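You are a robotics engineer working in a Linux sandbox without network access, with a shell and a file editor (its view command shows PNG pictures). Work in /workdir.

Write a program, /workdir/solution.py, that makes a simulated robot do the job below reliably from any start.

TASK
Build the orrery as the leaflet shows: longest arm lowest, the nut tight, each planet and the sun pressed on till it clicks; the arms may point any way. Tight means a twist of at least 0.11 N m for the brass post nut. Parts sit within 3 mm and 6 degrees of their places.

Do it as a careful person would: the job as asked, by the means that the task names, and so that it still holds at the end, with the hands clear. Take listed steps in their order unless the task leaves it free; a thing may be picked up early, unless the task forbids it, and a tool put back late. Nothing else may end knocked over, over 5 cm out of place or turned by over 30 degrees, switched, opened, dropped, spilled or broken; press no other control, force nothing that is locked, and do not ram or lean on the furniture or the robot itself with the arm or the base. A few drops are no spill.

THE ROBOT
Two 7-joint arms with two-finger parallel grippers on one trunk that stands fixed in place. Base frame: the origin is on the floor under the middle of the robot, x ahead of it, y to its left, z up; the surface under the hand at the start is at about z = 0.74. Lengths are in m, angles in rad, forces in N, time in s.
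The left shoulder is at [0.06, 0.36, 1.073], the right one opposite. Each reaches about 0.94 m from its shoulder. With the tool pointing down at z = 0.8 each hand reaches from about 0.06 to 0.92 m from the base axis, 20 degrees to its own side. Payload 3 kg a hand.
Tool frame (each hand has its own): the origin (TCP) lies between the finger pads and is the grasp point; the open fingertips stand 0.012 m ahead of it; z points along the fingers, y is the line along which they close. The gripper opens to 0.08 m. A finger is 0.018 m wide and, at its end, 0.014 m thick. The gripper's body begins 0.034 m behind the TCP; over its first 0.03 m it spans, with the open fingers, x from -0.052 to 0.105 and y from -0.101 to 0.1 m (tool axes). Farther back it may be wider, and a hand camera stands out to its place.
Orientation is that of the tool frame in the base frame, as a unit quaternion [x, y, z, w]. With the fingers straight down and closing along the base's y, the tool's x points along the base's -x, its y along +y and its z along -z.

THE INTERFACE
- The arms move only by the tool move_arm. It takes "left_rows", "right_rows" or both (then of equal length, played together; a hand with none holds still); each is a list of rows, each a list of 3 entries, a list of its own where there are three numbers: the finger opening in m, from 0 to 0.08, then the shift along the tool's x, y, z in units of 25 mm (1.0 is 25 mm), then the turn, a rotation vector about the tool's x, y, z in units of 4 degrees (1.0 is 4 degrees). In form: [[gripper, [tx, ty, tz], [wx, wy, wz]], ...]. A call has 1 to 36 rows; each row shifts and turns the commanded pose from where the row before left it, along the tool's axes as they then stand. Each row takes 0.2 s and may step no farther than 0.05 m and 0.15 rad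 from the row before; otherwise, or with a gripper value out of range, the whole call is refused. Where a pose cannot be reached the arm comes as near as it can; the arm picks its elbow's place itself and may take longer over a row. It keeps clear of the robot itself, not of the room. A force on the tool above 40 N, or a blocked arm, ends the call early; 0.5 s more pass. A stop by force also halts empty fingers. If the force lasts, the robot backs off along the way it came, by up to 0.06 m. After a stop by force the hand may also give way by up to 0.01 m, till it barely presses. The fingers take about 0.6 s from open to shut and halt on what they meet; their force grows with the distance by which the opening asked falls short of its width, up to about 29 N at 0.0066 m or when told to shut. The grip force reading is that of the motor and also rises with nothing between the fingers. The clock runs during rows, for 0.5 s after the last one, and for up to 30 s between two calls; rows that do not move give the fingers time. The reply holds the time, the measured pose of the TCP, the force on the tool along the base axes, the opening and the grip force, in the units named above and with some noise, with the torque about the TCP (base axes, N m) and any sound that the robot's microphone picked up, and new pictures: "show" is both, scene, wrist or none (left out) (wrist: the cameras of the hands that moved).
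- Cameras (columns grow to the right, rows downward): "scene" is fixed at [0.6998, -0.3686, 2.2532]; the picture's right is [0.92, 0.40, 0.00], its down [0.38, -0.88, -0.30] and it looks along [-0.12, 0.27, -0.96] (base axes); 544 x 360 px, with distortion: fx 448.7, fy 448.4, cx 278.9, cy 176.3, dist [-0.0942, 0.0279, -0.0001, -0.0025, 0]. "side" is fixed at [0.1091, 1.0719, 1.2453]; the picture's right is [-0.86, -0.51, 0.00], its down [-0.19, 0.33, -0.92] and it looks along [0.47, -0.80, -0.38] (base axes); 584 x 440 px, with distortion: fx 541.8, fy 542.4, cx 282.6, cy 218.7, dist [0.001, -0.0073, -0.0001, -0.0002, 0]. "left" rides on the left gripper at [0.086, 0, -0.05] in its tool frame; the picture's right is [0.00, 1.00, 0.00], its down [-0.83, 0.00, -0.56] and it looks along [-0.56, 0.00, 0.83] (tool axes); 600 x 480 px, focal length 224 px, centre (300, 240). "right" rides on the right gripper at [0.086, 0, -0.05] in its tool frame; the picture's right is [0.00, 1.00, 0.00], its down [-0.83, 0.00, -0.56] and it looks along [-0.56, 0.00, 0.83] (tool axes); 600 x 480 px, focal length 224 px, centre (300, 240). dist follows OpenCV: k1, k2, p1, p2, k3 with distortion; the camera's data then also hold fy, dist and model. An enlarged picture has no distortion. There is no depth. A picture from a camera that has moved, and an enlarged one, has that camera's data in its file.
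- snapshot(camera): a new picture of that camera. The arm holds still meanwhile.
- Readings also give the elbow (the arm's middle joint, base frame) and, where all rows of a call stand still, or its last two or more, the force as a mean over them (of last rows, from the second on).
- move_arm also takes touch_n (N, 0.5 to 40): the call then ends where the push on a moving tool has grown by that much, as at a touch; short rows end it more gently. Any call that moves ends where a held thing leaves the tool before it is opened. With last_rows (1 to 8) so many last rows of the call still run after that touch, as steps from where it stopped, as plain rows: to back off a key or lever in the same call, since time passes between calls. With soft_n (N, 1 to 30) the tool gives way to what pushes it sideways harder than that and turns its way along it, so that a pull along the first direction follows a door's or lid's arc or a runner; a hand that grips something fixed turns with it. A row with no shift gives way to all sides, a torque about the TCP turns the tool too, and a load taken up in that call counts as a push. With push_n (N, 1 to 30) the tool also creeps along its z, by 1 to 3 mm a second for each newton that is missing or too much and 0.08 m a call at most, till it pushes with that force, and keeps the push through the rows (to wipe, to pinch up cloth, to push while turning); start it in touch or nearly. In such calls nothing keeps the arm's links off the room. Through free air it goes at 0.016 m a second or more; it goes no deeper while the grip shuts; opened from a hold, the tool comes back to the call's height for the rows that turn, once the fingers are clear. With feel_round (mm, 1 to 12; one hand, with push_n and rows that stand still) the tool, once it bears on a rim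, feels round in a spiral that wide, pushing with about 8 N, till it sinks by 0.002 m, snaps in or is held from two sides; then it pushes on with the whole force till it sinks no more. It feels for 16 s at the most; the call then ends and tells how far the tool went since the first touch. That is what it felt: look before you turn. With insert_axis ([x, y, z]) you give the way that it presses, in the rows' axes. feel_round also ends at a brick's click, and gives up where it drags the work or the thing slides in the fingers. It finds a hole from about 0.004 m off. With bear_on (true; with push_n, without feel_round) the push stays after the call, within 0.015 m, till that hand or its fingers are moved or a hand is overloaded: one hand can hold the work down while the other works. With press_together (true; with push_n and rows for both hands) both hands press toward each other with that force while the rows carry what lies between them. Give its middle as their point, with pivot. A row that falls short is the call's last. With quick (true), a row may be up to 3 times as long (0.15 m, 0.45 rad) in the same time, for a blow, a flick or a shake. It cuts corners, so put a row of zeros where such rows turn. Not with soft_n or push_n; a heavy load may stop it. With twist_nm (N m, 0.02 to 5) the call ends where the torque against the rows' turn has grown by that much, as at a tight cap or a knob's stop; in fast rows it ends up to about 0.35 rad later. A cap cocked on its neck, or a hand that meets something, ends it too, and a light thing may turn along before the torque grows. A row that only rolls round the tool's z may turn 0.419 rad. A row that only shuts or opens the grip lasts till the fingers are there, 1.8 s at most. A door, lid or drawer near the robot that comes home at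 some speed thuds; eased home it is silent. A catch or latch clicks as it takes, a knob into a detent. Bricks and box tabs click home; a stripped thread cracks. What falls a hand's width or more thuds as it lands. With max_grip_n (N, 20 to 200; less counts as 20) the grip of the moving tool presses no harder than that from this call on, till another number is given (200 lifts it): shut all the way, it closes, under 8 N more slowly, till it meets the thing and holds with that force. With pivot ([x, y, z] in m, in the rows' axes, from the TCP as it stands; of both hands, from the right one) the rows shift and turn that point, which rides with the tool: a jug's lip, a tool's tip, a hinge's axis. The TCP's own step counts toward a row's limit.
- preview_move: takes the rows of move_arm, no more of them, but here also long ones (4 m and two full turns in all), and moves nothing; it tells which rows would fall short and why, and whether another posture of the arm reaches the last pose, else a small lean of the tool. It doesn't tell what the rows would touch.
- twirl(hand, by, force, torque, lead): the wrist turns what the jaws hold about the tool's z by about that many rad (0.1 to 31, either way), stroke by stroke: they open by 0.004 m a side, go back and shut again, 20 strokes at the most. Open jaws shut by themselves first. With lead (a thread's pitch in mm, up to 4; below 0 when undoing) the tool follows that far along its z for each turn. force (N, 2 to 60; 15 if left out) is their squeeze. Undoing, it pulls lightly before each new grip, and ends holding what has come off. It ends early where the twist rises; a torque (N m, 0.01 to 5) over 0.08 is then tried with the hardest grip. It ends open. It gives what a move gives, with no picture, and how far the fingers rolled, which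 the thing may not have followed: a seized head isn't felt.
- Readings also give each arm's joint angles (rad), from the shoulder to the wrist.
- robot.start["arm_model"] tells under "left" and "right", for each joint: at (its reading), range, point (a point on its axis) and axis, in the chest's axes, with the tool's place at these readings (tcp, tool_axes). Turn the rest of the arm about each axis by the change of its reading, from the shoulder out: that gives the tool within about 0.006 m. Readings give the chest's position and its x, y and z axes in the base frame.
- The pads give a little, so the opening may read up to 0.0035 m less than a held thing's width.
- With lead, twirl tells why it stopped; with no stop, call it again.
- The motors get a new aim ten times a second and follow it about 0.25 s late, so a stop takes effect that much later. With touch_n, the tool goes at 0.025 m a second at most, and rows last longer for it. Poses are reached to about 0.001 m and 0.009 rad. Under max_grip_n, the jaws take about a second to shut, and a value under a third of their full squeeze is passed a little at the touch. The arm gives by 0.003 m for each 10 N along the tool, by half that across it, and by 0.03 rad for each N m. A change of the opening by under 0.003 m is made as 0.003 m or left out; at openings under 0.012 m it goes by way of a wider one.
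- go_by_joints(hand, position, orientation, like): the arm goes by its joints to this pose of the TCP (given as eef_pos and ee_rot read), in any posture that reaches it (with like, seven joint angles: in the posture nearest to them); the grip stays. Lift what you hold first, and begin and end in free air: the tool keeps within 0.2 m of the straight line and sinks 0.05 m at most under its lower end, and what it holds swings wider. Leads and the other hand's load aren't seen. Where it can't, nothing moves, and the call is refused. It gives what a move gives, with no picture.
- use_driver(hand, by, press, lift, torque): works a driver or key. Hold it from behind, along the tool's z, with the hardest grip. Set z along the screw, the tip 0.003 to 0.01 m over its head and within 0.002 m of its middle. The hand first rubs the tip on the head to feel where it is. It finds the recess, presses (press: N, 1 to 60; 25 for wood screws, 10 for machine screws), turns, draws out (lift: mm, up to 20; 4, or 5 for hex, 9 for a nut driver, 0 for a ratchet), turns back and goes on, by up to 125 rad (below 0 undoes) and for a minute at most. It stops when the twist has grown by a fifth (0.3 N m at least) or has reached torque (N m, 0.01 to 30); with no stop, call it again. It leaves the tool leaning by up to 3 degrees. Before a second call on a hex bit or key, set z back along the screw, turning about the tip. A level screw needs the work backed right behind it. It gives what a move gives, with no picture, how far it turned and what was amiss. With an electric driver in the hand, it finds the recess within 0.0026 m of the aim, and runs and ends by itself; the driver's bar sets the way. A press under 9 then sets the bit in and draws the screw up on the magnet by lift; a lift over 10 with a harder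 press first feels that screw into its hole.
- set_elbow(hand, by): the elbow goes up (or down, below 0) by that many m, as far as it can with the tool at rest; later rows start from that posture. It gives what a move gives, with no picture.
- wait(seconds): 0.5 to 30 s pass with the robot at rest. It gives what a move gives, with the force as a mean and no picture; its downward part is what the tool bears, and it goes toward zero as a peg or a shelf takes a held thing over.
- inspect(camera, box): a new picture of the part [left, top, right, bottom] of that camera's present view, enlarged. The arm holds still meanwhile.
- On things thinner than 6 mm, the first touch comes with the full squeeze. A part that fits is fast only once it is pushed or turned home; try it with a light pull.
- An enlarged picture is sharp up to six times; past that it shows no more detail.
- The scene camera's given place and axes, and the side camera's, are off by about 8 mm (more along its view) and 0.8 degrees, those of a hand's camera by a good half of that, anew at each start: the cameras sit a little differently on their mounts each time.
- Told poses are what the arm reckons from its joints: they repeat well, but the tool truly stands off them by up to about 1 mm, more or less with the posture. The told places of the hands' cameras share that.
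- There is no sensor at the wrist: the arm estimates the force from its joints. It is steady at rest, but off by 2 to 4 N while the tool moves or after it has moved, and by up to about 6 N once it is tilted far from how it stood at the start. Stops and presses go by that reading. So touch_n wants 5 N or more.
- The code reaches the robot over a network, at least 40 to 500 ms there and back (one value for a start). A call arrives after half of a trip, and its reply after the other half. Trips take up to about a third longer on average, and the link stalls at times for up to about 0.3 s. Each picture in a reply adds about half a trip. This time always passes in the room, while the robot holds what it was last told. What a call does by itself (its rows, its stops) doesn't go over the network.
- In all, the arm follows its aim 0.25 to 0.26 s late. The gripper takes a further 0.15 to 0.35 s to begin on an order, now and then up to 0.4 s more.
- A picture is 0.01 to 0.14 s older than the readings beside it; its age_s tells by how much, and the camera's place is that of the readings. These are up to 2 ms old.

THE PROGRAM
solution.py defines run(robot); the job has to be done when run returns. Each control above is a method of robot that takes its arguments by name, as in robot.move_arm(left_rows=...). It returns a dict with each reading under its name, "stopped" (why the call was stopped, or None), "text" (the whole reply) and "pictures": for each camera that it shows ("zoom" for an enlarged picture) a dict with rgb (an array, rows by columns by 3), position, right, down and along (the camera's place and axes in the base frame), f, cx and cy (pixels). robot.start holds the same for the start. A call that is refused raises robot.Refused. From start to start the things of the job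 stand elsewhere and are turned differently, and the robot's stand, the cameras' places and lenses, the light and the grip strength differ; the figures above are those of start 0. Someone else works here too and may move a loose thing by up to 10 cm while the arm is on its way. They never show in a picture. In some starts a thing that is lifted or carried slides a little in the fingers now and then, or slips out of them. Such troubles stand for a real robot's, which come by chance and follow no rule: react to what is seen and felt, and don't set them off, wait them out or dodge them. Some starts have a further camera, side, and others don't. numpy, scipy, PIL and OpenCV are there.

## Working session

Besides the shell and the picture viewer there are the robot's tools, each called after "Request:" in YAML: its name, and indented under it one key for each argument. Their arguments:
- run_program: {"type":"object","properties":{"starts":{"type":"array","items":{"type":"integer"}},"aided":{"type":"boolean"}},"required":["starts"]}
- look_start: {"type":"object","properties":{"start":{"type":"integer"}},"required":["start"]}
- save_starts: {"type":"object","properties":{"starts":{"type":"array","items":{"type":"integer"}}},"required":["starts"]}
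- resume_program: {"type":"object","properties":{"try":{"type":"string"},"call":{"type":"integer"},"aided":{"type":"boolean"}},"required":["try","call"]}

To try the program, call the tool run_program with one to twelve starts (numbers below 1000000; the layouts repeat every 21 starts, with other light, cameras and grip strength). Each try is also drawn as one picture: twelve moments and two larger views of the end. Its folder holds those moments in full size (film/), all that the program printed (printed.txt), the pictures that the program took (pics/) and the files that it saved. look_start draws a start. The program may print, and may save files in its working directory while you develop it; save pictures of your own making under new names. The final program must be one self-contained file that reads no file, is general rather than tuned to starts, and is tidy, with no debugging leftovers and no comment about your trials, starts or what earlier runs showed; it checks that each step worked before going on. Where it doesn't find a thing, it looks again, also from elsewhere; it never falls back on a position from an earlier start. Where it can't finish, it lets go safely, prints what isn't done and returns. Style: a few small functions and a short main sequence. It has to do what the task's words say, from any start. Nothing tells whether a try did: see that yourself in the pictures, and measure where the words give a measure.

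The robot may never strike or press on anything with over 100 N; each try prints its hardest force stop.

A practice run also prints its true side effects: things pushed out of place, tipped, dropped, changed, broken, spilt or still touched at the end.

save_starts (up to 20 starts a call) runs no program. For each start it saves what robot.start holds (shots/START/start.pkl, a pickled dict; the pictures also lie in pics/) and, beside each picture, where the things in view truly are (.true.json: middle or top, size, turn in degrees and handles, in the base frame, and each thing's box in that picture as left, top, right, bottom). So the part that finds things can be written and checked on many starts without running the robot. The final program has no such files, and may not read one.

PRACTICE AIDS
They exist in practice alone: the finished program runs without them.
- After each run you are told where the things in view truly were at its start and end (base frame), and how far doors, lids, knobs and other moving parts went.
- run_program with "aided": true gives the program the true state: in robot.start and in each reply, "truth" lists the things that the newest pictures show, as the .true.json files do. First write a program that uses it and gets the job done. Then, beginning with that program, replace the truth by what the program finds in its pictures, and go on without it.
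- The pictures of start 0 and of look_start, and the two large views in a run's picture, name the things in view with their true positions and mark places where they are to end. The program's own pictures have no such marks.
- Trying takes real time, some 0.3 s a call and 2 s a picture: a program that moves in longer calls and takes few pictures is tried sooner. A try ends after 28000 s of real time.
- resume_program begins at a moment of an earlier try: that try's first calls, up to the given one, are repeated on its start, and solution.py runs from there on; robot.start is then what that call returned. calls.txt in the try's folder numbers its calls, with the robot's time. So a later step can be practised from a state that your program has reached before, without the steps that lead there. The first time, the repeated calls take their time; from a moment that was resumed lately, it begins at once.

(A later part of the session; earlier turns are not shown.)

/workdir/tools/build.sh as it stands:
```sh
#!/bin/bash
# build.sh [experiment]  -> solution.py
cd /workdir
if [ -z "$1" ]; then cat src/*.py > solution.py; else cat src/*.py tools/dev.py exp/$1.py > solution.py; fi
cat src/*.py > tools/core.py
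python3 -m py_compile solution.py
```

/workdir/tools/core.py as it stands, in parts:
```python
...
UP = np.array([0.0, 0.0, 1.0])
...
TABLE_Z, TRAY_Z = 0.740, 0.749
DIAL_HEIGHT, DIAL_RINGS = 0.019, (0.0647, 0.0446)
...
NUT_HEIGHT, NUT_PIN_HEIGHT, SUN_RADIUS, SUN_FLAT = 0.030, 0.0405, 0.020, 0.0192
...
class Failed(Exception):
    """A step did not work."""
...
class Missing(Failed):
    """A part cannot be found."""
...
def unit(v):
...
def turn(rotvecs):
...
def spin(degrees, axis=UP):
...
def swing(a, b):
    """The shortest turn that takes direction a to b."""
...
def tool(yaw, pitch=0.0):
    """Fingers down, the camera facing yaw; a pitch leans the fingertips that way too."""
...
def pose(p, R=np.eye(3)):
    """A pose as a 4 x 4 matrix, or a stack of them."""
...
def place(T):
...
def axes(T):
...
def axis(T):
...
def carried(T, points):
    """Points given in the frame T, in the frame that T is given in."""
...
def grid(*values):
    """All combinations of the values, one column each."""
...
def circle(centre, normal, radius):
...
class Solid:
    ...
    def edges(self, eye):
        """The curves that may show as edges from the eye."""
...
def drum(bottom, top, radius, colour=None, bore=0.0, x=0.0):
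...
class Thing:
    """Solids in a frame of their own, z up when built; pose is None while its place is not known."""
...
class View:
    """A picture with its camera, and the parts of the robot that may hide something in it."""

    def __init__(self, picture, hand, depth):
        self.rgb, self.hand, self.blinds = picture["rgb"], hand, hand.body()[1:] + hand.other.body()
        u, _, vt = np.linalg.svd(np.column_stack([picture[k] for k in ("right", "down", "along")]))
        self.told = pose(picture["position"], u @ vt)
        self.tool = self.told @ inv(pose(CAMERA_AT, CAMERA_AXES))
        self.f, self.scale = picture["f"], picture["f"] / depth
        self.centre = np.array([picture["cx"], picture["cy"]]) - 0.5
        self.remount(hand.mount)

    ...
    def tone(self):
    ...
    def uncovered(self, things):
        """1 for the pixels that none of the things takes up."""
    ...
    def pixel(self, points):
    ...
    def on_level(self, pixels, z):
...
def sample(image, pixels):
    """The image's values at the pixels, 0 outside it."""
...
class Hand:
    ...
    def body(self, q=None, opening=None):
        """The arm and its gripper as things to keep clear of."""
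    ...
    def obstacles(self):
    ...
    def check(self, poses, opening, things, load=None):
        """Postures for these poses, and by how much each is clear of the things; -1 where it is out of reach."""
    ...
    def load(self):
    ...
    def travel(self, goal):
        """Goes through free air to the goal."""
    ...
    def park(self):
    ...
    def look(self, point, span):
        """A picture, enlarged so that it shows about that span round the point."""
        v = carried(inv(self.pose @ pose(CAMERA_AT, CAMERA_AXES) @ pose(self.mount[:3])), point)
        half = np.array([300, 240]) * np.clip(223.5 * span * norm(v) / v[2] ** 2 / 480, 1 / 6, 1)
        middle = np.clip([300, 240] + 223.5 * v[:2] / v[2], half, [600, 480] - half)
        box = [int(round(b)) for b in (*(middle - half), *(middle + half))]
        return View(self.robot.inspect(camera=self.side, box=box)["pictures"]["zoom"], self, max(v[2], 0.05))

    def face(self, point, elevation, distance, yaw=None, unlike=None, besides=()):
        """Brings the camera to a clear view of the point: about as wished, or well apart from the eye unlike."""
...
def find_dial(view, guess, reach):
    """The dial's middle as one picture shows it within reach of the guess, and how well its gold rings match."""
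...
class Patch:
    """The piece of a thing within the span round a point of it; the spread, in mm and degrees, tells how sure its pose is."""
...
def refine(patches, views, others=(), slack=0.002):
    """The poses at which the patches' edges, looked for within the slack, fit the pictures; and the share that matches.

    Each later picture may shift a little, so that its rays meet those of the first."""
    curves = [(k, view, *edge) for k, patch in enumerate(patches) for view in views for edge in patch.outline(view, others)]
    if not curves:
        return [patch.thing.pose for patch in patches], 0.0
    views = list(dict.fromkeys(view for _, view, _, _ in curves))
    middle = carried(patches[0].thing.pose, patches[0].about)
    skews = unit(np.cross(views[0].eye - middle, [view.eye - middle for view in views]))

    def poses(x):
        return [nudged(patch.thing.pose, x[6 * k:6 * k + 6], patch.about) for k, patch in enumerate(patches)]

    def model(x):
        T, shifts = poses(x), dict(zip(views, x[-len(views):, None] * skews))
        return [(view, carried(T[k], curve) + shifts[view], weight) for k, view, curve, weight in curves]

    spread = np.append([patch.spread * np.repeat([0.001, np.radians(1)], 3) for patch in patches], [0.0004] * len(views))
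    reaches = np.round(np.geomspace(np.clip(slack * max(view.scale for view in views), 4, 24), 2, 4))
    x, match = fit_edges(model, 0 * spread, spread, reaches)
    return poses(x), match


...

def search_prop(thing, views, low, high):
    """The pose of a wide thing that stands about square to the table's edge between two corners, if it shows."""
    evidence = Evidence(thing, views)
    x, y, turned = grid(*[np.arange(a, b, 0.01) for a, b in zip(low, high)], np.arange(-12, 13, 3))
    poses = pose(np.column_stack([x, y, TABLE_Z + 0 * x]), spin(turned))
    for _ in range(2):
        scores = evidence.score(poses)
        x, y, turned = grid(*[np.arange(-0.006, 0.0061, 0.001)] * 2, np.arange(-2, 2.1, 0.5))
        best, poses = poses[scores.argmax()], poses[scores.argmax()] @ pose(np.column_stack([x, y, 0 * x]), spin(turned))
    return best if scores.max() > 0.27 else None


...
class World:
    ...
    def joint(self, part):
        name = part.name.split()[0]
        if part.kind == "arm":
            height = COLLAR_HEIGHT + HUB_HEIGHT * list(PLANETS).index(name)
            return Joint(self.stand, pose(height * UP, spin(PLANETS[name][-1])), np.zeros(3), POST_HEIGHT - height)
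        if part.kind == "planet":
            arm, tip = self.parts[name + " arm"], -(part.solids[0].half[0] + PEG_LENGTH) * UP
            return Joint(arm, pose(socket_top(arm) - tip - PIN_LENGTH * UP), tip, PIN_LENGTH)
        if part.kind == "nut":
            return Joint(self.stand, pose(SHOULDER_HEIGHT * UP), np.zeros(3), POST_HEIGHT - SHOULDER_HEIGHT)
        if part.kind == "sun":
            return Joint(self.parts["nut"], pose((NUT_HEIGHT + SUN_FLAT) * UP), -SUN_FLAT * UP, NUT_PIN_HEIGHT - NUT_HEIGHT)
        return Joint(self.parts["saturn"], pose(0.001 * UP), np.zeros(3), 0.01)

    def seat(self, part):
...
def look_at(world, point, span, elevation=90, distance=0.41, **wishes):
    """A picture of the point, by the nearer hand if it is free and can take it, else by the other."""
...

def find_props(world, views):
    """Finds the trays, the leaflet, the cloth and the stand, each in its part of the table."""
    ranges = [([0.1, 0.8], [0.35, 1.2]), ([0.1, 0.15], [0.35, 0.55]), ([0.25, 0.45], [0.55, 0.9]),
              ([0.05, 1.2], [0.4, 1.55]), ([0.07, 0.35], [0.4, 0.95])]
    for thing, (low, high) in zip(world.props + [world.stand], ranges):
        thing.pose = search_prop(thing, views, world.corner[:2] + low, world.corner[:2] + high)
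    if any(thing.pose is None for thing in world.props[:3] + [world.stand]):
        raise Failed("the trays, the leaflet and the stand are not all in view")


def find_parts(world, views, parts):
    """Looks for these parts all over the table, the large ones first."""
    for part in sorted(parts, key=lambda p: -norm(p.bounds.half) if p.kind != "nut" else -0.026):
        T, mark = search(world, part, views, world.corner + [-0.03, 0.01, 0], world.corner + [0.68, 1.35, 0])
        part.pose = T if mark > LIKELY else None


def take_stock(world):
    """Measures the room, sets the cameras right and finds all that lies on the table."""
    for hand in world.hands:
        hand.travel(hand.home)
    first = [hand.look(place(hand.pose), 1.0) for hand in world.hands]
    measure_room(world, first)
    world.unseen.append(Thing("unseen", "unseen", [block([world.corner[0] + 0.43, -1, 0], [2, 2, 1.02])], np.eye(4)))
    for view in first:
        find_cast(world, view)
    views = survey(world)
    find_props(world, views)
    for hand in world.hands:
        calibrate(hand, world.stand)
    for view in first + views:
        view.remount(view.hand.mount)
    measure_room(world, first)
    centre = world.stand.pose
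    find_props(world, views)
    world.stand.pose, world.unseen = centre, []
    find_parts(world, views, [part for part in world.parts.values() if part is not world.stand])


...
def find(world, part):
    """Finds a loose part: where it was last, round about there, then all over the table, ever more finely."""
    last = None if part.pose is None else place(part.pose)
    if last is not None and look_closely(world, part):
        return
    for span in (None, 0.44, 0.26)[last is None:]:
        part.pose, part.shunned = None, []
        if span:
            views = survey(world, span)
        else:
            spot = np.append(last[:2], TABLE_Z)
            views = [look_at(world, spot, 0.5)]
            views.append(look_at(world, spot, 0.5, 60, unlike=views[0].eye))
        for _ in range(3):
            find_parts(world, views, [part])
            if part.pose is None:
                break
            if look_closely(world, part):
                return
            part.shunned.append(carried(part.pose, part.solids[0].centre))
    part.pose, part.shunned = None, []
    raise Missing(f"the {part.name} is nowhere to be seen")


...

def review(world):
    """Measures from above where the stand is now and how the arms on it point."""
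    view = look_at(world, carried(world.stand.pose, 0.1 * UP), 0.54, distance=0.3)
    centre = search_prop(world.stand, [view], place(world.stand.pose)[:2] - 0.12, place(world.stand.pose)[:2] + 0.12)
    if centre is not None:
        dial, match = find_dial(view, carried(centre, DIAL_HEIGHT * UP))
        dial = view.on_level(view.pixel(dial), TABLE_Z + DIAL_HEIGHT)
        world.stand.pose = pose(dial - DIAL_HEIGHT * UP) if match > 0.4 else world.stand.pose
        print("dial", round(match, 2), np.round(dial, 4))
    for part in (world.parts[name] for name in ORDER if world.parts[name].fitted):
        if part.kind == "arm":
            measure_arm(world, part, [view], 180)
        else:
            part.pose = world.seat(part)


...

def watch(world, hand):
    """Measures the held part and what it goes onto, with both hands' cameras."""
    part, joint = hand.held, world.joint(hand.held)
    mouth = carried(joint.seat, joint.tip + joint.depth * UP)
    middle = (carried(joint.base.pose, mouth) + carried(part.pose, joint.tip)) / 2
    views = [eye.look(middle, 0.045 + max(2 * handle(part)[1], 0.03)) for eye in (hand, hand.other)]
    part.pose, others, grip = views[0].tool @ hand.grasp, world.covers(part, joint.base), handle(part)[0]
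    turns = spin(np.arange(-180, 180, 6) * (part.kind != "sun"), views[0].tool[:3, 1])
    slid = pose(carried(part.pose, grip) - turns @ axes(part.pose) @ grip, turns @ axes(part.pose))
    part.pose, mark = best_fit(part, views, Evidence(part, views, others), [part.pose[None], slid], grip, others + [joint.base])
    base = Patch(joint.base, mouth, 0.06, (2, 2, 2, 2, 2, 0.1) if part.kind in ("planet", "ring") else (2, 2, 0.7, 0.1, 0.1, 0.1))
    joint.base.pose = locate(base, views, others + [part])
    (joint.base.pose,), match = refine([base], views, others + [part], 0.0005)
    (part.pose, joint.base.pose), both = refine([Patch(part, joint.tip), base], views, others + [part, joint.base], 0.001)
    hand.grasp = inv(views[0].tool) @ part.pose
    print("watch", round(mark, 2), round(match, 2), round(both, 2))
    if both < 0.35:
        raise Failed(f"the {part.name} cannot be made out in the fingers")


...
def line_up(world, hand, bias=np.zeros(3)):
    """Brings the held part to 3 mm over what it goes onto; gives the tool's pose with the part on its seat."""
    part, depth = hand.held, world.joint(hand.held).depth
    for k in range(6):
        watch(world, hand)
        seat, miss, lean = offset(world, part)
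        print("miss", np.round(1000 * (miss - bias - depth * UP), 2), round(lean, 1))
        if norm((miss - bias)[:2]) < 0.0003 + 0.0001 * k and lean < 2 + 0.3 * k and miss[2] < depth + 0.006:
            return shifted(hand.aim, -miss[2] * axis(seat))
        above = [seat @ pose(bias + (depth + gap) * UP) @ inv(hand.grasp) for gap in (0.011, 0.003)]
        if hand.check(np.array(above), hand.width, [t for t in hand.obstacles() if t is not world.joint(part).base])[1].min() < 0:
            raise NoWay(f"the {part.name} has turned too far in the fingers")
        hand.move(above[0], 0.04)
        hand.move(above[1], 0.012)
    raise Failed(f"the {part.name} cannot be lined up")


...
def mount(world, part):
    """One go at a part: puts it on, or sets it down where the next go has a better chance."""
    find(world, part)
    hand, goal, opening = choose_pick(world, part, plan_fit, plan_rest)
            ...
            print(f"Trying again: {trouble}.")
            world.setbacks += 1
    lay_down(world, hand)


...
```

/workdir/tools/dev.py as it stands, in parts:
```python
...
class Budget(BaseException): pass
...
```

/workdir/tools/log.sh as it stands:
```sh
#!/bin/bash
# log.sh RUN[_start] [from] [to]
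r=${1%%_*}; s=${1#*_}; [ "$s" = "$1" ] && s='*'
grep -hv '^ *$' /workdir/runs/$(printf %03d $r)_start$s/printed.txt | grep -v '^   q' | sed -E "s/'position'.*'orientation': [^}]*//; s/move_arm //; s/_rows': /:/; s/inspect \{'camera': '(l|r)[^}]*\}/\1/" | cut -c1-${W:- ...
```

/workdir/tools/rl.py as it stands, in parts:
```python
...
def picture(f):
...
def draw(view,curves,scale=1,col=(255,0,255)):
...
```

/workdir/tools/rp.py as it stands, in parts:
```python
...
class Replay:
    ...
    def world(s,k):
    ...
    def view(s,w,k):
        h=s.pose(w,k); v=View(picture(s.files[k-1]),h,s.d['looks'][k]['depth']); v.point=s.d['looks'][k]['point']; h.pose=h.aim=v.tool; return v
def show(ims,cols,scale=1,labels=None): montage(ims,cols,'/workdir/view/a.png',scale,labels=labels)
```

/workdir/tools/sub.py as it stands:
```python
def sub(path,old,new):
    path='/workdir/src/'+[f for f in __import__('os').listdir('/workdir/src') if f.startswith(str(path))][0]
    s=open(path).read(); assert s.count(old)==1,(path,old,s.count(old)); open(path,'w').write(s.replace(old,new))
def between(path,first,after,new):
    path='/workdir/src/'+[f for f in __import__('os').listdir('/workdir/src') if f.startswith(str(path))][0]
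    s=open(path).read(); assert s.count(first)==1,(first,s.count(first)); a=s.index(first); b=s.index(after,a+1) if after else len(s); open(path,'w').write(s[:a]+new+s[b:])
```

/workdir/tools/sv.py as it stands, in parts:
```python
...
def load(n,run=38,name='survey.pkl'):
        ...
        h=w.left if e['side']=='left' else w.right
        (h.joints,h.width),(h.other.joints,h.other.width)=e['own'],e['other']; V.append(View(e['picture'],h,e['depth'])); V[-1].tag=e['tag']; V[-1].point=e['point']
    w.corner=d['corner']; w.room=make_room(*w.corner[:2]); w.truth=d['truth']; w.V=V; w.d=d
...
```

```bash
cd /workdir/tools && cat > e.py <<'EOF'
from sub import *
between(50,"def find_props","def find_parts",'''def find_props(world, views):
    """Finds the trays, the leaflet and the cloth, each in its part of the table."""
    ranges = [([0.1, 0.8], [0.35, 1.2]), ([0.1, 0.15], [0.35, 0.55]), ([0.25, 0.45], [0.55, 0.9]), ([0.05, 1.2], [0.4, 1.55])]
    for thing, (low, high) in zip(world.props, ranges):
        thing.pose = search_prop(thing, views, world.corner[:2] + low, world.corner[:2] + high)
    if any(thing.pose is None for thing in world.props[:3]):
        raise Failed("the trays and the leaflet are not all in view")


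def find_stand(world, views):
    """Finds the stand about the middle of one of the pictures; tells whether it is there."""
    level, middle = TABLE_Z + DIAL_HEIGHT, [300, 240]
    match, dial, view = max(((match, dial, view) for view in views for dial, match in
                             [find_dial(view, view.on_level(middle, level), 0.16)]), key=lambda found: found[0])
    print("dial", round(match, 2), np.round(dial, 4))
    if match > 0.5:
        world.stand.pose = pose(view.on_level(view.pixel(dial), level) - DIAL_HEIGHT * UP)
    return match > 0.5


''')
sub(50,'''    level, middle = TABLE_Z + DIAL_HEIGHT, [300, 240]
    match, dial, view = max(((match, dial, view) for view in views for dial, match in
                             [find_dial(view, view.on_level(middle, level), 0.16)]), key=lambda found: found[0])
''','''    found = [(*find_dial(view, view.point * [1, 1, 0] + (TABLE_Z + DIAL_HEIGHT) * UP, 0.16), view) for view in views]
    dial, match, view = max(found, key=lambda each: each[1])
''')
sub(50,"view.on_level(view.pixel(dial), level)","view.on_level(view.pixel(dial), TABLE_Z + DIAL_HEIGHT)")
sub(50,"Finds the stand about the middle of one of the pictures;","Finds the stand near the point that one of the pictures was taken of;")
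sub(20,"def __init__(self, picture, hand, depth):\n        self.rgb, self.hand, self.blinds = picture[\"rgb\"], hand, hand.body()[1:] + hand.other.body()",
       "def __init__(self, picture, hand, point):\n        self.rgb, self.hand, self.point = picture[\"rgb\"], hand, point\n        self.blinds = hand.body()[1:] + hand.other.body()")
sub(20,'''picture["f"], picture["f"] / depth''','''picture["f"], picture["f"] / max((point - place(self.told)) @ axis(self.told), 0.05)''')
sub(20,'"""A picture with its camera, and','"""A picture of a point with its camera, and')
sub(30,", self, max(v[2], 0.05))",", self, point)")
sub(50,'''    find_props(world, views)
    for hand in world.hands:
        calibrate''','''    find_props(world, views)
    if not find_stand(world, views):
        raise Failed("the stand is not in view")
    for hand in world.hands:
        calibrate''')
sub(50,'''    centre = world.stand.pose
    find_props(world, views)
    world.stand.pose, world.unseen = centre, []
''','''    find_props(world, views)
    world.unseen = []
''')
between(50,"def review","    for part in (world",'''def review(world):
    """Measures from above where the stand is now and how the arms on it point; till then the hands keep well over it."""
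    world.unseen = [Thing("unseen", "unseen", [drum(0, 0.17, 0.33)], world.stand.pose)]
    try:
        for elevation in (90, 70, 60):
            view = look_at(world, carried(world.stand.pose, 0.1 * UP), 0.54, elevation, 0.3)
            if find_stand(world, [view]):
                break
        else:
            raise Missing("the stand is nowhere to be seen")
    finally:
        world.unseen = []
''')
sub(70,'''    if both < 0.35:
''','''    if match < 0.3:
        raise Failed(f"the {joint.base.name} is not where it was")
    if both < 0.35:
''')
sub(70,"pose(bias + (depth + gap) * UP) @ inv(hand.grasp) for","pose(bias + (depth + gap) * UP) @ inv(part.pose) @ hand.aim for")
sub(90,'''            world.setbacks += 1
    lay_down''','''            world.setbacks += 1
            review(world)
    lay_down''')
EOF
python3 e.py; sed -i "s/View(picture(s.files\[k-1\]),h,s.d\['looks'\]\[k\]\['depth'\]); v.point=s.d\['looks'\]\[k\]\['point'\];/View(picture(s.files[k-1]),h,s.d['looks'][k]['point']);/" rp.py; sed -i "s/View(e\['picture'\],h,e\['depth'\])/View(e['picture'],h,e['point'])/" sv.py; grep -n "View(" *.py | grep -v core.py | cut -c1-160; cd ..; python3 tools/mk.py 39_1 59 "STEPS=ORDER[:8]"
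```

```text
cal1.py:4:V=[View(p) for p in L if p['tag']=='stand']
cal2.py:5:V=[View(p,x[:7]) for p in L if p['tag']=='stand']; P=[View(p,x[:7]) for p in L if p['tag']=='posttop']
cal3.py:5:D=[View(p,m0[:6]) for p in L if p['tag']=='stand']
cal3.py:6:F=[(View(p,m0[:6]),p['tcp'],p['width']) for p in L if p['tag']=='fingers']
geo1.py:5:old=lambda k:View(L[k],mL if L[k]['hand']=='left' else mR)
rp.py:20:        h=s.pose(w,k); v=View(picture(s.files[k-1]),h,s.d['looks'][k]['point']); h.pose=h.aim=v.tool; return v
sv.py:9:        (h.joints,h.width),(h.other.joints,h.other.width)=e['own'],e['other']; V.append(View(e['picture'],h,e['point'])); V[-1].tag=e['tag']; V[-1].poin
```

Request:
resume_program:
  try: "039_start1"
  call: 59
  aided: true

```text
start 1: the program ran to its end; ended at 788 s after 295 calls; force stops 0; side effects: none; picture: runs/041_start1/film.png
truly, at the start (base frame, m): orrery stand middle [0.602, 0.115, 0.811], turned 12.0 degrees; blue neptune arm middle [0.58, 0.342, 0.808], turned 0.0 degrees; teal uranus arm middle [0.568, -0.102, 0.802], turned 0.0 degrees; yellow saturn arm middle [0.655, 0.392, 0.796], turned 180.0 degrees; brown jupiter arm middle [0.909, -0.241, 0.78], turned -89.0 degrees; red mars arm middle [0.518, 0.442, 0.787], turned 0.0 degrees; green earth arm middle [0.608, -0.151, 0.781], turned -14.0 degrees; white venus arm middle [0.644, 0.283, 0.767], turned 163.0 degrees; grey mercury arm middle [0.45, -0.194, 0.771], turned -141.0 degrees; cream planet ring middle [0.723, -0.272, 0.76], turned -90.0 degrees; blue neptune ball middle [0.471, -0.346, 0.748], turned -21.0 degrees; teal uranus ball middle [0.574, 0.282, 0.749], turned -3.0 degrees; yellow saturn ball middle [0.537, -0.03, 0.758], turned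 61.0 degrees; brown jupiter ball middle [0.525, 0.258, 0.753], turned -17.0 degrees; red mars ball middle [0.776, -0.012, 0.746], turned -163.0 degrees; green earth ball middle [0.49, 0.227, 0.747], turned 124.0 degrees
truly, at the end (base frame, m): orrery stand middle [0.602, 0.115, 0.811], turned 12.0 degrees; blue neptune arm middle [0.493, 0.113, 0.835], turned -179.0 degrees; teal uranus arm middle [0.518, 0.067, 0.841], turned -150.0 degrees; yellow saturn arm middle [0.532, 0.153, 0.847], turned 151.0 degrees; brown jupiter arm middle [0.551, 0.086, 0.851], turned -150.0 degrees; red mars arm middle [0.562, 0.138, 0.862], turned 149.0 degrees; green earth arm middle [0.571, 0.097, 0.866], turned -150.0 degrees; white venus arm middle [0.627, 0.116, 0.874], turned 1.0 degrees; grey mercury arm middle [0.587, 0.123, 0.879], turned 151.0 degrees; cream planet ring middle [0.723, -0.272, 0.76], turned -90.0 degrees; blue neptune ball middle [0.471, -0.346, 0.748], turned -21.0 degrees; teal uranus ball middle [0.574, 0.282, 0.749], turned -3.0 degrees; yellow saturn ball middle [0.537, -0.03, 0.758], turned 61.0 degrees; brown jupiter ball middle [0.525, 0.258, 0.753], turned -17.0 degrees; red mars ball middle [0.776, -0.012, 0.746], turned -163.0 degrees; green earth ball middle [0.49, 0.227, 0.747], turned 124.0 degrees
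rm jupiter arm 0.63 -149.2 [-3.7  1.7]
arm mars arm 0.7 148.4 [-0.9 -2.1]
arm earth arm 0.74 -149.3 [-2.7  1.1]
arm venus arm 0.63 0.7 [-2.7 -0.8]
#351 t=782 L go_b  [0.6354, 0.2071, 1.0083] y-120 p40 F [2, 0, -2] w 0.0212  
#352 pic109 left  
#353 t=788 L go_b  [0.517, 0.1424, 1.023] y-15 p30 F [0, 3, 0] w 0.0212  
#354 pic110 left  
seated mark 0.59
seated [-1.  -0.6  1.1] 2.3
DONE at call 354
```

```bash
cd /workdir; W=110 tools/log.sh 41 | grep -v "^#\|^arm" | tr '\n' ';' | sed 's/STEP/\nSTEP/g; s/  */ /g'; echo; grep -o "cpu[0-9]*" runs/041_start1/printed.txt | tr -d 'cpu' | tr '\n' ' '; ls runs/041_start1/film | tail -4
```

```text
STEP neptune arm at call 59;close neptune arm 0.87;watch 0.62 0.57 0.67;miss [ 1.39 -3.2 20.66] 0.7;watch 0.6 0.62 0.7;miss [0.39 0.34 2.46] 0.0;watch 0.58 0.61 0.69;miss [-0. 0.01 3.62] 0.1;watch 0.55 0.64 0.67;past [ 0.2 -0.3 0.2];dial 0.98 [0.6014 0.1152 0.7594];seated mark 0.84;seated [-1.6 0.2 1. ] 3.0;
STEP uranus arm at call 94;close uranus arm 0.8;watch 0.73 0.65 0.8;miss [ 1.9 -0.7 19.31] 0.3;watch 0.75 0.72 0.86;miss [-0.88 0.05 3.6 ] 0.6;watch 0.75 0.75 0.86;miss [-0.53 0.46 3.27] 0.4;watch 0.75 0.7 0.85;miss [0.79 0.01 2.56] 0.4;watch 0.75 0.73 0.86;miss [ 0.19 -1.04 1.64] 0.4;watch 0.74 0.65 0.83;miss [0.1 0.19 3.62] 0.2;watch 0.74 0.67 0.81;past [ 0.1 -0.2 0.7];dial 0.98 [0.6018 0.115 0.7598];seated mark 0.75;seated [-1.2 0.1 1. ] 2.7;
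STEP saturn arm at call 141;close saturn arm 0.84;watch 0.58 0.65 0.71;miss [ 0.19 -1.72 20.22] 0.3;watch 0.64 0.66 0.73;miss [0.64 0.27 1.49] 0.2;watch 0.6 0.66 0.67;miss [-0.43 -0.45 3.95] 0.1;watch 0.61 0.68 0.68;miss [0.05 0.42 2.26] 0.1;watch 0.62 0.6 0.67;past [ 0.1 -0.2 1.6];dial 0.94 [0.6015 0.1157 0.7595];seated mark 0.75;seated [-1.9 0. 1.3] 2.8;
STEP jupiter arm at call 179;close jupiter arm 0.89;watch 0.65 0.67 0.74;miss [ 0.86 -0.28 21.09] 0.1;watch 0.62 0.72 0.76;miss [-0.04 0.35 2.43] 0.4;watch 0.6 0.68 0.72;past [0.1 0.1 0.5];dial 0.92 [0.6016 0.1155 0.7598];seated mark 0.66;seated [-1.6 0.8 0.5] 2.3;
STEP mars arm at call 212;close mars arm 0.83;watch 0.67 0.67 0.75;miss [ 1.06 -0.38 21.72] 0.4;watch 0.67 0.72 0.76;miss [-0.49 -0.06 2.81] 0.0;watch 0.67 0.65 0.72;miss [-0.13 -0.11 3.55] 0.0;watch 0.66 0.69 0.75;past [ 0.2 0. -0.3];dial 0.97 [0.6026 0.1157 0.76 ];seated mark 0.67;seated [-0.8 0.7 0.5] 2.4;
STEP earth arm at call 247;close earth arm 0.85;watch 0.71 0.69 0.78;miss [-1.35 0.24 22.15] 0.2;watch 0.68 0.65 0.73;miss [-0.4 -0.28 2.61] 0.3;watch 0.68 0.67 0.75;miss [0.14 0.49 2.31] 0.3;watch 0.68 0.69 0.73;miss [ 0.26 -0.61 2.86] 0.4;watch 0.68 0.69 0.74;miss [0.01 0.1 2.77] 0.3;watch 0.69 0.64 0.73;past [0.3 0. 0.5];dial 0.95 [0.6018 0.1155 0.7591];seated mark 0.69;seated [-0.7 0.4 1.1] 2.5;
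STEP venus arm at call 291;close venus arm 0.82;watch 0.7 0.59 0.74;miss [-0.62 0.04 21.41] 0.2;watch 0.68 0.6 0.73;miss [-0.19 -0.1 2.49] 0.4;watch 0.64 0.6 0.67;past [ 0.2 -0. 0.5];dial 0.9 [0.6015 0.1154 0.7599];seated mark 0.73;seated [0.9 0.5 1.5] 2.1;
STEP mercury arm at call 323;close mercury arm 0.85;watch 0.67 0.58 0.73;miss [-0.6 -0.21 20.43] 0.1;watch 0.76 0.64 0.74;miss [-0.22 -0.14 3.03] 0.2;watch 0.68 0.61 0.66;past [0.1 0.1 0.5];dial 0.91 [0.6016 0.1154 0.76 ];seated mark 0.59;seated [-1. -0.6 1.1] 2.3;DONE at call 354;
5 4 6 4 7 4 5 3 6 4 4 4 2 2 3 4 2 4 2 3 3 08_489s.png
09_578s.png
10_685s.png
11_788s.png
```

View /workdir/runs/041_start1/film/11_788s.png

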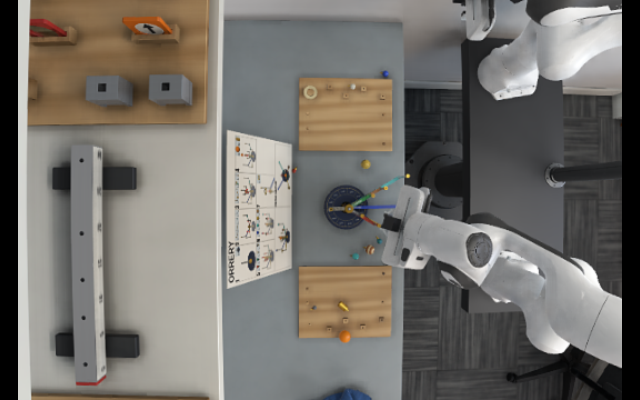

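```bash
cd /workdir && python3 tools/mk.py 41_1 354 "EACH=110"
```

```text
(no output)
```

Request:
resume_program:
  try: "041_start1"
  call: 354
  aided: true

```text
start 1: the program ran to its end; ended at 1263 s after 154 calls; force stops 0; side effects: none; picture: runs/042_start1/film.png
truly, at the start (base frame, m): orrery stand middle [0.602, 0.115, 0.811], turned 12.0 degrees; blue neptune arm middle [0.58, 0.342, 0.808], turned 0.0 degrees; teal uranus arm middle [0.568, -0.102, 0.802], turned 0.0 degrees; yellow saturn arm middle [0.655, 0.392, 0.796], turned 180.0 degrees; brown jupiter arm middle [0.909, -0.241, 0.78], turned -89.0 degrees; red mars arm middle [0.518, 0.442, 0.787], turned 0.0 degrees; green earth arm middle [0.608, -0.151, 0.781], turned -14.0 degrees; white venus arm middle [0.644, 0.283, 0.767], turned 163.0 degrees; grey mercury arm middle [0.45, -0.194, 0.771], turned -141.0 degrees; cream planet ring middle [0.723, -0.272, 0.76], turned -90.0 degrees; blue neptune ball middle [0.471, -0.346, 0.748], turned -21.0 degrees; teal uranus ball middle [0.574, 0.282, 0.749], turned -3.0 degrees; yellow saturn ball middle [0.537, -0.03, 0.758], turned 61.0 degrees; brown jupiter ball middle [0.525, 0.258, 0.753], turned -17.0 degrees; red mars ball middle [0.776, -0.012, 0.746], turned -163.0 degrees; green earth ball middle [0.49, 0.227, 0.747], turned 124.0 degrees
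truly, at the end (base frame, m): orrery stand middle [0.602, 0.115, 0.811], turned 12.0 degrees; blue neptune arm middle [0.493, 0.114, 0.835], turned -180.0 degrees; teal uranus arm middle [0.517, 0.069, 0.841], turned -151.0 degrees; yellow saturn arm middle [0.533, 0.154, 0.847], turned 150.0 degrees; brown jupiter arm middle [0.551, 0.087, 0.851], turned -151.0 degrees; red mars arm middle [0.563, 0.139, 0.862], turned 148.0 degrees; green earth arm middle [0.571, 0.098, 0.866], turned -151.0 degrees; white venus arm middle [0.627, 0.115, 0.874], turned 0.0 degrees; grey mercury arm middle [0.588, 0.124, 0.879], turned 150.0 degrees; cream planet ring middle [0.723, -0.272, 0.76], turned -90.0 degrees; blue neptune ball middle [0.471, -0.346, 0.748], turned -21.0 degrees; teal uranus ball middle [0.574, 0.282, 0.749], turned -3.0 degrees; yellow saturn ball middle [0.537, -0.03, 0.758], turned 61.0 degrees; brown jupiter ball middle [0.525, 0.258, 0.753], turned -17.0 degrees; red mars ball middle [0.776, -0.012, 0.746], turned -163.0 degrees; green earth ball middle [0.49, 0.227, 0.747], turned 124.0 degrees
6101, -0.1218, 0.7722] y-45 p9 F [0, 2, -1] w 0.0389  
#504 t=1254 L move  [0.6101, -0.1218, 0.7725] y-45 p9 F [0, 2, -1] w 0.0499  
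#505 t=1256 L move  [0.6053, -0.1165, 0.8163] y-45 p9 F [1, 2, -1] w 0.0499  
#506 t=1259 L go_b  [0.3401, 0.3805, 1.1195] y-0 p-0 F [1, 1, 0] w 0.0499  
#507 t=1262 R go_b  [0.5506, -0.158, 0.9109] y30 p30 F [1, -1, 0] w 0.0212  
#508 pic45 right  
FAILED Budget()
```

```bash
cd /workdir && W=200 tools/log.sh 42 | grep -v "^arm\|pic" | sed -E 's/ F \[[^]]*\]//; s/\{.touch_n.: /T/; s/ t=[0-9]+//' | cut -c1-190 | head -100
```

```text
STEP nut at call 354
#355 L go_b  [0.5468, 0.4728, 0.8982] y-15 p30 w 0.0212  
#357 L go_b  [0.6196, 0.4664, 0.9118] y-135 p10 w 0.0212  
close nut 0.87
#359 L move  [0.6197, 0.466, 0.9121] y-135 p10 w 0.0373  
#360 L go_b  [0.6088, 0.4554, 0.8248] y139 p-33 w 0.0373  
#361 L move T9} [0.6083, 0.4559, 0.7649] y139 p-33 w 0.0373  
#362 L move  [0.6083, 0.4559, 0.765] y139 p-33 w 0.0212  
#363 L move T12} [0.6082, 0.4554, 0.8251] y139 p-33 w 0.0212  
#364 L go_b  [0.6061, 0.1167, 0.964] y-161 p57 w 0.0212  
#365 L go_b  [0.6066, 0.1168, 0.9244] y-161 p57 w 0.0212  
#366 R go_b  [0.6018, 0.0403, 0.9978] y90 p40 w 0.0212  
watch 0.77 0.62 0.71
miss [ 0.21 -0.74 21.86] 0.7
#369 L move  [0.6066, 0.1166, 0.9131] y-161 p57 w 0.0212  
#370 L move  [0.6067, 0.1168, 0.9057] y-161 p57 w 0.0212  
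watch 0.83 0.69 0.77
miss [ 0.25 -0.81  2.74] 0.6
#373 L move  [0.6078, 0.1166, 0.9135] y-161 p57 w 0.0212  
#374 L move  [0.6076, 0.1165, 0.9054] y-161 p57 w 0.0212  
watch 0.8 0.77 0.77
miss [-0.46  0.15  2.34] 0.1
#377 L move T8} [0.6077, 0.1166, 0.8992] y-161 p57 w 0.0212  
#378 L move  [0.6077, 0.1167, 0.8992] y-161 p56 w 0.0322  
#379 L move  [0.6434, 0.1278, 0.9245] y-161 p56 w 0.0322  
#380 R go_b  [0.3402, -0.3805, 1.1201] y0 p0 w 0.0212  
#381 L move  [0.6433, 0.1285, 0.9241] y-161 p56 w 0.0293  
#382 L go_b  [0.6007, 0.1142, 0.9814] y-30 p0 w 0.0293  
#383 L go_b  [0.6009, 0.115, 0.9416] y-30 p-0 w 0.0293  
#385 L move  [0.6021, 0.1167, 0.9261] y-30 p-0 w 0.0293  
#386 L move T9} [0.6023, 0.1166, 0.9062] y-30 p-0 w 0.0293  
#387 L twir {'by': 20, 'force': 20, 'torque': 0.2, 'lead': 1.5} [0.6022, 0.1155, 0.9034] y110 p1 w 0.0342  ['fingers rolled: 19.548', 'strokes: 7']
#388 L twir {'by': 20, 'force': 20, 'torque': 0.2, 'lead': 1.5} [0.6021, 0.1155, 0.9018] y109 p1 w 0.0342  ['fingers rolled: 15.708', 'strokes: 6']
#389 L twir {'by': 20, 'force': 20, 'torque': 0.2, 'lead': 1.5} [0.6018, 0.115, 0.9017] y-147 p-0 w 0.0335  ['fingers rolled: 1.937', 'strokes: 3', 'stopped: the twist at the wrist
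#390 L twir {'by': 20, 'force': 20, 'torque': 0.2, 'lead': 1.5} [0.6021, 0.1152, 0.9018] y-163 p-0 w 0.0342  ['fingers rolled: 0.035', 'strokes: 2', 'stopped: the twist at the wris
#391 L move  [0.6021, 0.1152, 0.9018] y-163 p-0 w 0.0292  
#392 L move  [0.6019, 0.1153, 0.9615] y-163 p-0 w 0.0292  
#393 L go_b  [0.657, 0.128, 1.0662] y-165 p10 w 0.0292  
dial 0.88 [0.6019 0.1156 0.7603]
#395 L go_b  [0.6772, 0.159, 1.0123] y-150 p40 w 0.0292  
#397 L go_b  [0.579, 0.2, 1.0121] y-75 p40 w 0.0292  
seated mark 0.87
seated [ 1.5 -0.4  0.2] 0.5
STEP sun at call 398
#399 L go_b  [0.5865, 0.6223, 0.9113] y-75 p30 w 0.0292  
#401 L go_b  [0.5924, 0.5408, 0.9272] y45 p10 w 0.0292  
close sun 0.93
#403 L move  [0.5925, 0.5409, 0.9272] y45 p10 w 0.0562  
#404 L go_b  [0.6054, 0.5539, 0.8308] y-90 p24 w 0.0562  
#405 L move T9} [0.6052, 0.5548, 0.771] y-90 p24 w 0.0562  
#406 L move  [0.6054, 0.5545, 0.771] y-90 p24 w 0.0  
#407 L move  [0.6054, 0.5545, 0.771] y-90 p24 w 0.0562  
#408 L move  [0.6048, 0.5544, 0.8304] y-90 p24 w 0.0562  
Trying again: the fingers did not get the sun.
#409 L go_b  [0.6052, 0.6253, 0.9101] y-90 p30 w 0.0562  
#411 L go_b  [0.5885, 0.5498, 0.9262] y15 p10 w 0.0562  
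close sun 0.15
#413 L go_b  [0.669, 0.5542, 1.0736] y0 p-20 w 0.0562  
#415 L go_b  [0.3825, 0.6829, 0.9616] y-30 p40 w 0.0562  
#417 L go_b  [0.5961, 0.5363, 0.9086] y-45 p30 w 0.0562  
#419 L go_b  [0.6415, 0.4708, 0.9237] y75 p10 w 0.0562  
close sun 0.9
#421 L move  [0.6415, 0.4708, 0.9237] y75 p10 w 0.0562  
#422 L go_b  [0.645, 0.4896, 0.8317] y-75 p24 w 0.0562  
#423 L move T9} [0.6454, 0.4897, 0.7716] y-75 p24 w 0.0562  
#424 L move  [0.6454, 0.4895, 0.7716] y-75 p24 w 0.0382  
#425 L move T12} [0.6456, 0.4898, 0.8317] y-75 p24 w 0.0382  
#426 L go_b  [0.6024, 0.1154, 0.9537] y-60 p24 w 0.0382  
#427 R go_b  [0.5784, 0.0247, 1.0114] y75 p50 w 0.0212  
watch 0.75 0.75 0.75
miss [ 2.84  0.86 21.94] 7.1
#430 L move  [0.6014, 0.1161, 0.9426] y-60 p28 w 0.0382  
#431 L move  [0.6015, 0.1157, 0.9348] y-60 p28 w 0.0382  
watch 0.66 0.74 0.72
miss [-0.48 -5.2   3.92] 14.5
#434 L move  [0.6017, 0.1155, 0.9427] y-59 p14 w 0.0382  
#435 L move  [0.6016, 0.1156, 0.9348] y-59 p14 w 0.0382  
watch 0.67 0.73 0.78
miss [ 1.15 -1.66  2.74] 7.3
#438 L move  [0.6027, 0.1161, 0.9424] y-59 p7 w 0.0382  
#439 L move  [0.6024, 0.1159, 0.9348] y-59 p7 w 0.0382  
watch 0.65 0.72 0.75
miss [0.53 2.93 3.45] 7.4
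#442 L move  [0.6023, 0.1155, 0.9428] y-59 p14 w 0.0382  
#443 L move  [0.6013, 0.1155, 0.9349] y-59 p14 w 0.0382  
watch 0.71 0.77 0.81
miss [-0.18 -0.22  3.25] 1.6
#446 L move  [0.6017, 0.1152, 0.9319] y-59 p14 w 0.0382  
#447 L move  [0.6017, 0.1152, 0.9319] y-59 p14 w 0.0382  
#448 L move  [0.6017, 0.1152, 0.9319] y-59 p14 w 0.0382  
#449 L move  [0.6017, 0.1152, 0.9319] y-59 p14 w 0.0382  
#450 L move  [0.6017, 0.1152, 0.9319] y-59 p14 w 0.0382  
#451 L move  [0.6017, 0.1153, 0.9319] y-60 p15 w 0.0382  
#452 L move  [0.6018, 0.1152, 0.9319] y-60 p15 w 0.0382  
#453 L move  [0.6018, 0.1152, 0.9319] y-60 p15 w 0.0382  
#454 L move  [0.6018, 0.1152, 0.9319] y-60 p15 w 0.0382  
#455 L move  [0.6019, 0.1151, 0.9319] y-60 p15 w 0.0382  
#456 L move  [0.602, 0.1149, 0.9319] y-60 p15 w 0.0382  
#457 L move  [0.6024, 0.114, 0.9319] y-60 p15 w 0.0382  
#458 L move  [0.6022, 0.1152, 0.9536] y-59 p14 w 0.0382  
```

```bash
cd /workdir/tools; cat > e.py <<'EOF'
from sub import *
sub(70,'''def watch(world, hand):''','''def find_hole(world, hand):
    """Shows the held sun to the other camera, from below and from behind; tells whether its hole was seen."""
    sun, views = hand.held, [hand.look(place(hand.pose), 0.08)]
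    hand.other.park()
    for pitch in (-90, 0):
        x, y, z, yaws = grid([0.2, 0.12], [0.2, 0.1, 0.3], [0.2, 0.25, 0.3], [90, 105, 75])
        poses = pose(np.column_stack([world.corner[0] + x, hand.sign * y, TABLE_Z + z]), tool(hand.sign * yaws, pitch + 0 * z))
        hand.travel(poses[np.argmax(hand.check(poses, hand.width, hand.obstacles())[1] > 0.02)])
        hand.other.face(place(sun.pose), 10, 0.17, 90 * hand.sign)
        views.append(hand.other.look(place(sun.pose), 0.08))
    raise Budget()


def watch(world, hand):''')
sub(90,'''    for _ in range(3):
        plan =''','''    if part.kind == "sun":
        find_hole(world, hand)
    for _ in range(3):
        plan =''')
EOF
python3 e.py; cd ..; python3 tools/mk.py 42_1 398 "EACH=110"
```

```text
(no output)
```

Request:
resume_program:
  try: "042_start1"
  call: 398
  aided: true

```text
start 1: the program ran to its end; ended at 1117 s after 35 calls; force stops 0; side effects: orrery sun is still touched; picture: runs/043_start1/film.png
truly, at the start (base frame, m): orrery stand middle [0.602, 0.115, 0.811], turned 12.0 degrees; blue neptune arm middle [0.58, 0.342, 0.808], turned 0.0 degrees; teal uranus arm middle [0.568, -0.102, 0.802], turned 0.0 degrees; yellow saturn arm middle [0.655, 0.392, 0.796], turned 180.0 degrees; brown jupiter arm middle [0.909, -0.241, 0.78], turned -89.0 degrees; red mars arm middle [0.518, 0.442, 0.787], turned 0.0 degrees; green earth arm middle [0.608, -0.151, 0.781], turned -14.0 degrees; white venus arm middle [0.644, 0.283, 0.767], turned 163.0 degrees; grey mercury arm middle [0.45, -0.194, 0.771], turned -141.0 degrees; cream planet ring middle [0.723, -0.272, 0.76], turned -90.0 degrees; blue neptune ball middle [0.471, -0.346, 0.748], turned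 -21.0 degrees; teal uranus ball middle [0.574, 0.282, 0.749], turned -3.0 degrees; yellow saturn ball middle [0.537, -0.03, 0.758], turned 61.0 degrees; brown jupiter ball middle [0.525, 0.258, 0.753], turned -17.0 degrees; red mars ball middle [0.776, -0.012, 0.746], turned -163.0 degrees; green earth ball middle [0.49, 0.227, 0.747], turned 124.0 degrees
truly, at the end (base frame, m): orrery stand middle [0.602, 0.115, 0.811], turned 12.0 degrees; blue neptune arm middle [0.493, 0.114, 0.835], turned -179.0 degrees; teal uranus arm middle [0.517, 0.068, 0.841], turned -151.0 degrees; yellow saturn arm middle [0.533, 0.154, 0.847], turned 150.0 degrees; brown jupiter arm middle [0.551, 0.087, 0.851], turned -150.0 degrees; red mars arm middle [0.563, 0.139, 0.862], turned 149.0 degrees; green earth arm middle [0.571, 0.098, 0.866], turned -150.0 degrees; white venus arm middle [0.627, 0.115, 0.874], turned 0.0 degrees; grey mercury arm middle [0.587, 0.124, 0.879], turned 150.0 degrees; cream planet ring middle [0.723, -0.272, 0.76], turned -90.0 degrees; blue neptune ball middle [0.471, -0.346, 0.748], turned -21.0 degrees; teal uranus ball middle [0.574, 0.282, 0.749], turned -3.0 degrees; yellow saturn ball middle [0.537, -0.03, 0.758], turned 61.0 degrees; brown jupiter ball middle [0.525, 0.258, 0.753], turned -17.0 degrees; red mars ball middle [0.776, -0.012, 0.746], turned -163.0 degrees; green earth ball middle [0.49, 0.227, 0.747], turned 124.0 degrees
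0.9406] y90 p-90 F [0, 2, -4] w 0.0382  
#428 t=1110 R go_b  [0.5893, 0.1169, 1.0203] y90 p60 F [1, 1, 0] w 0.0212  
#429 pic10 right  
#430 t=1113 L go_b  [0.5904, 0.2997, 1.0307] y75 p0 F [-2, 2, -1] w 0.0382  
#431 t=1115 L go_b  [0.5903, 0.2994, 0.9396] y75 p0 F [1, 2, 0] w 0.0382  
#432 t=1116 R go_b  [0.5895, 0.1814, 1.0643] y90 p64 F [0, 1, 0] w 0.0212  
#433 pic11 right  
FAILED Budget()
```

```bash
cd /workdir/tools && cat > t.py <<'EOF'
from rp import *
R=Replay('43_1'); ims=[]
for k in (9,10,11):
    w=R.world(k); v=R.view(w,k); s=w.parts['sun']; ims.append(draw(v,[carried(s.pose,circle(-SUN_FLAT*UP,UP,.0056))]+[carried(s.pose,c) for c in s.solids[0].edges(carried(inv(s.pose),v.eye))]))
show(ims,3,.7)
EOF
export OMP_NUM_THREADS=1; python3 t.py
```

```text
(no output)
```

View /workdir/view/a.png

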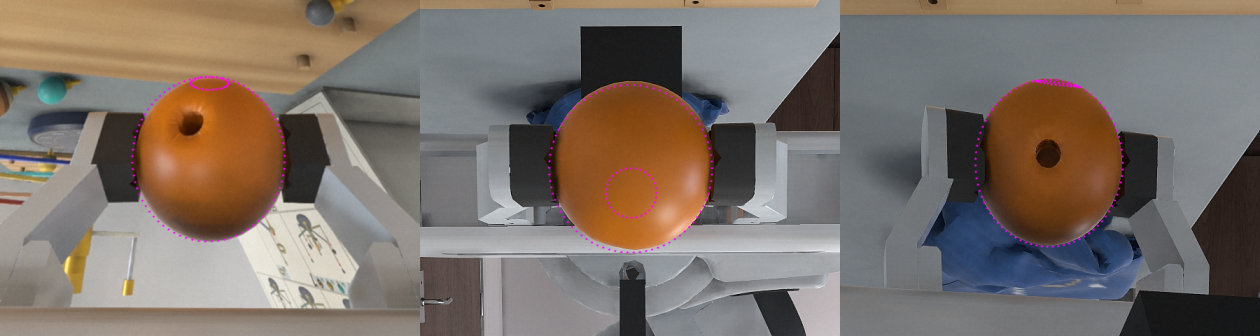

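```bash
cd /workdir/tools && cat > t.py <<'EOF'
from rp import *
R=Replay('43_1'); ims=[picture(R.files[k-1])['rgb'][90:390,150:450] for k in (1,2,7,8)]
for n in (0,12):
    w=load(n); 
    ims+=[v.rgb[90:390,150:450] for v in w.V if 'sun' in str(v.tag)]
show(ims,4,.8)
EOF
export OMP_NUM_THREADS=1; python3 t.py
```

```text
(no output)
```

View /workdir/view/a.png

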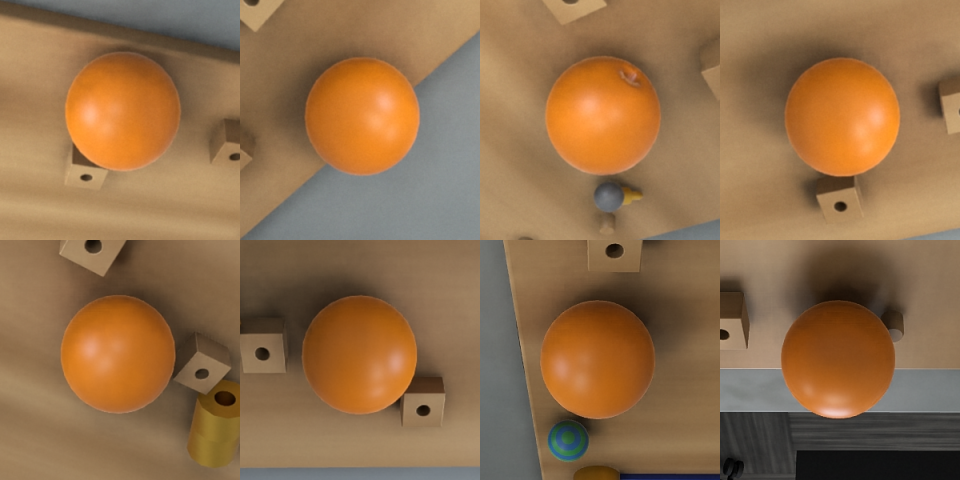

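```bash
cd /workdir/tools && cat > e.py <<'EOF'
from sub import *
between(70,"def find_hole","def watch",'''def show_hole(world, hand):
    """Looks at the held sun from three sides till its hole is seen; if it is not, it lies under a finger."""
    sun = hand.held
    for yaw, pitch in ((0, None), (90, -90), (-90, 0)):
        if pitch is not None:
            x, y, z, turned = grid([0.2, 0.12], [0.2, 0.1, 0.3], [0.2, 0.25, 0.3], [0, 15, -15])
            poses = pose(np.column_stack([world.corner[0] + x, hand.sign * y, TABLE_Z + z]), tool(hand.sign * yaw + turned, pitch + 0 * z))
            hand.other.park()
            hand.travel(poses[np.argmax(hand.check(poses, hand.width, hand.obstacles())[1] > 0.02)])
            hand.other.face(place(sun.pose), 10, 0.17, 90 * hand.sign)
        T = find_hole(sun, (hand if pitch is None else hand.other).look(place(sun.pose), 0.08))
        if T is not None:
            hand.grasp = pose(place(hand.grasp), axes(inv(hand.pose) @ T))
            return
    hand.grasp = pose(place(hand.grasp), spin(90, [1, 0, 0]))


''')
sub(90,"find_hole(world, hand)","show_hole(world, hand)")
sub(45,'''def search_prop''','''def find_hole(sun, view):
    """The sun's pose if the picture shows its hole, as a spot darker than all round it; else None."""
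    (T,), _ = refine([Patch(sun, np.zeros(3))], [view], slack=0.005)
    across = np.column_stack(grid(*[np.arange(-66, 67, 1.5)] * 2, [0]))
    turns = swing(-UP, unit(view.eye - place(T))) @ turn(np.radians(across[norm(across, axis=1) < 66]))
    poses, light = pose(place(T), turns), view.tone.sum(-1) * view.uncovered(view.blinds[:1] * (view.hand.held is not sun))
    disc, ring = (sample(light, view.pixel(carried(poses, circle(-SUN_FLAT * UP, UP, r)))) for r in (0.0021, 0.0052))
    darker = np.sort(ring, 1)[:, 3] / (disc.mean(1) + 1) - 1
    print("hole", round(darker.max(), 2))
    return poses[darker.argmax()] if darker.max() > 0.08 else None


def search_prop''')
sub(45,"np.cross(views[0].eye - middle, [view.eye - middle for view in views]))","np.cross(views[0].eye - views[0].point, [view.eye - view.point for view in views]))")
sub(45,"    middle = carried(patches[0].thing.pose, patches[0].about)\n","")
sub(70,"refine([Patch(part, joint.tip), base]","refine([Patch(part, grip), base]")
EOF
python3 e.py; ./build.sh; cat > t.py <<'EOF'
from rp import *
R=Replay('43_1'); ims=[]
for k in (1,2,7,8,9,10,11):
    w=R.world(k+(k in (7,8))*(9-k)); s=w.parts['sun']
    if k in (7,8): w=R.world(k); s=w.parts['sun']
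    v=R.view(w,k); T=find_hole(s,v)
    if T is not None:
        ims.append(draw(v,[carried(T,circle(-0.0197*UP,UP,.0031))]+[carried(T,c) for c in s.solids[0].edges(carried(inv(T),v.eye))])[90:390,150:450]); 
        if k>8: print(k,axis(inv(w.left.pose)@T))
show(ims,4,1.2)
EOF
export OMP_NUM_THREADS=1; python3 t.py
```

```text
hole -0.02
hole -0.02
hole 0.0
hole -0.02
hole 0.5
9 [-0.9444  0.2348  0.2301]
hole -0.02
hole 0.56
11 [-0.9322  0.2545  0.2572]
```

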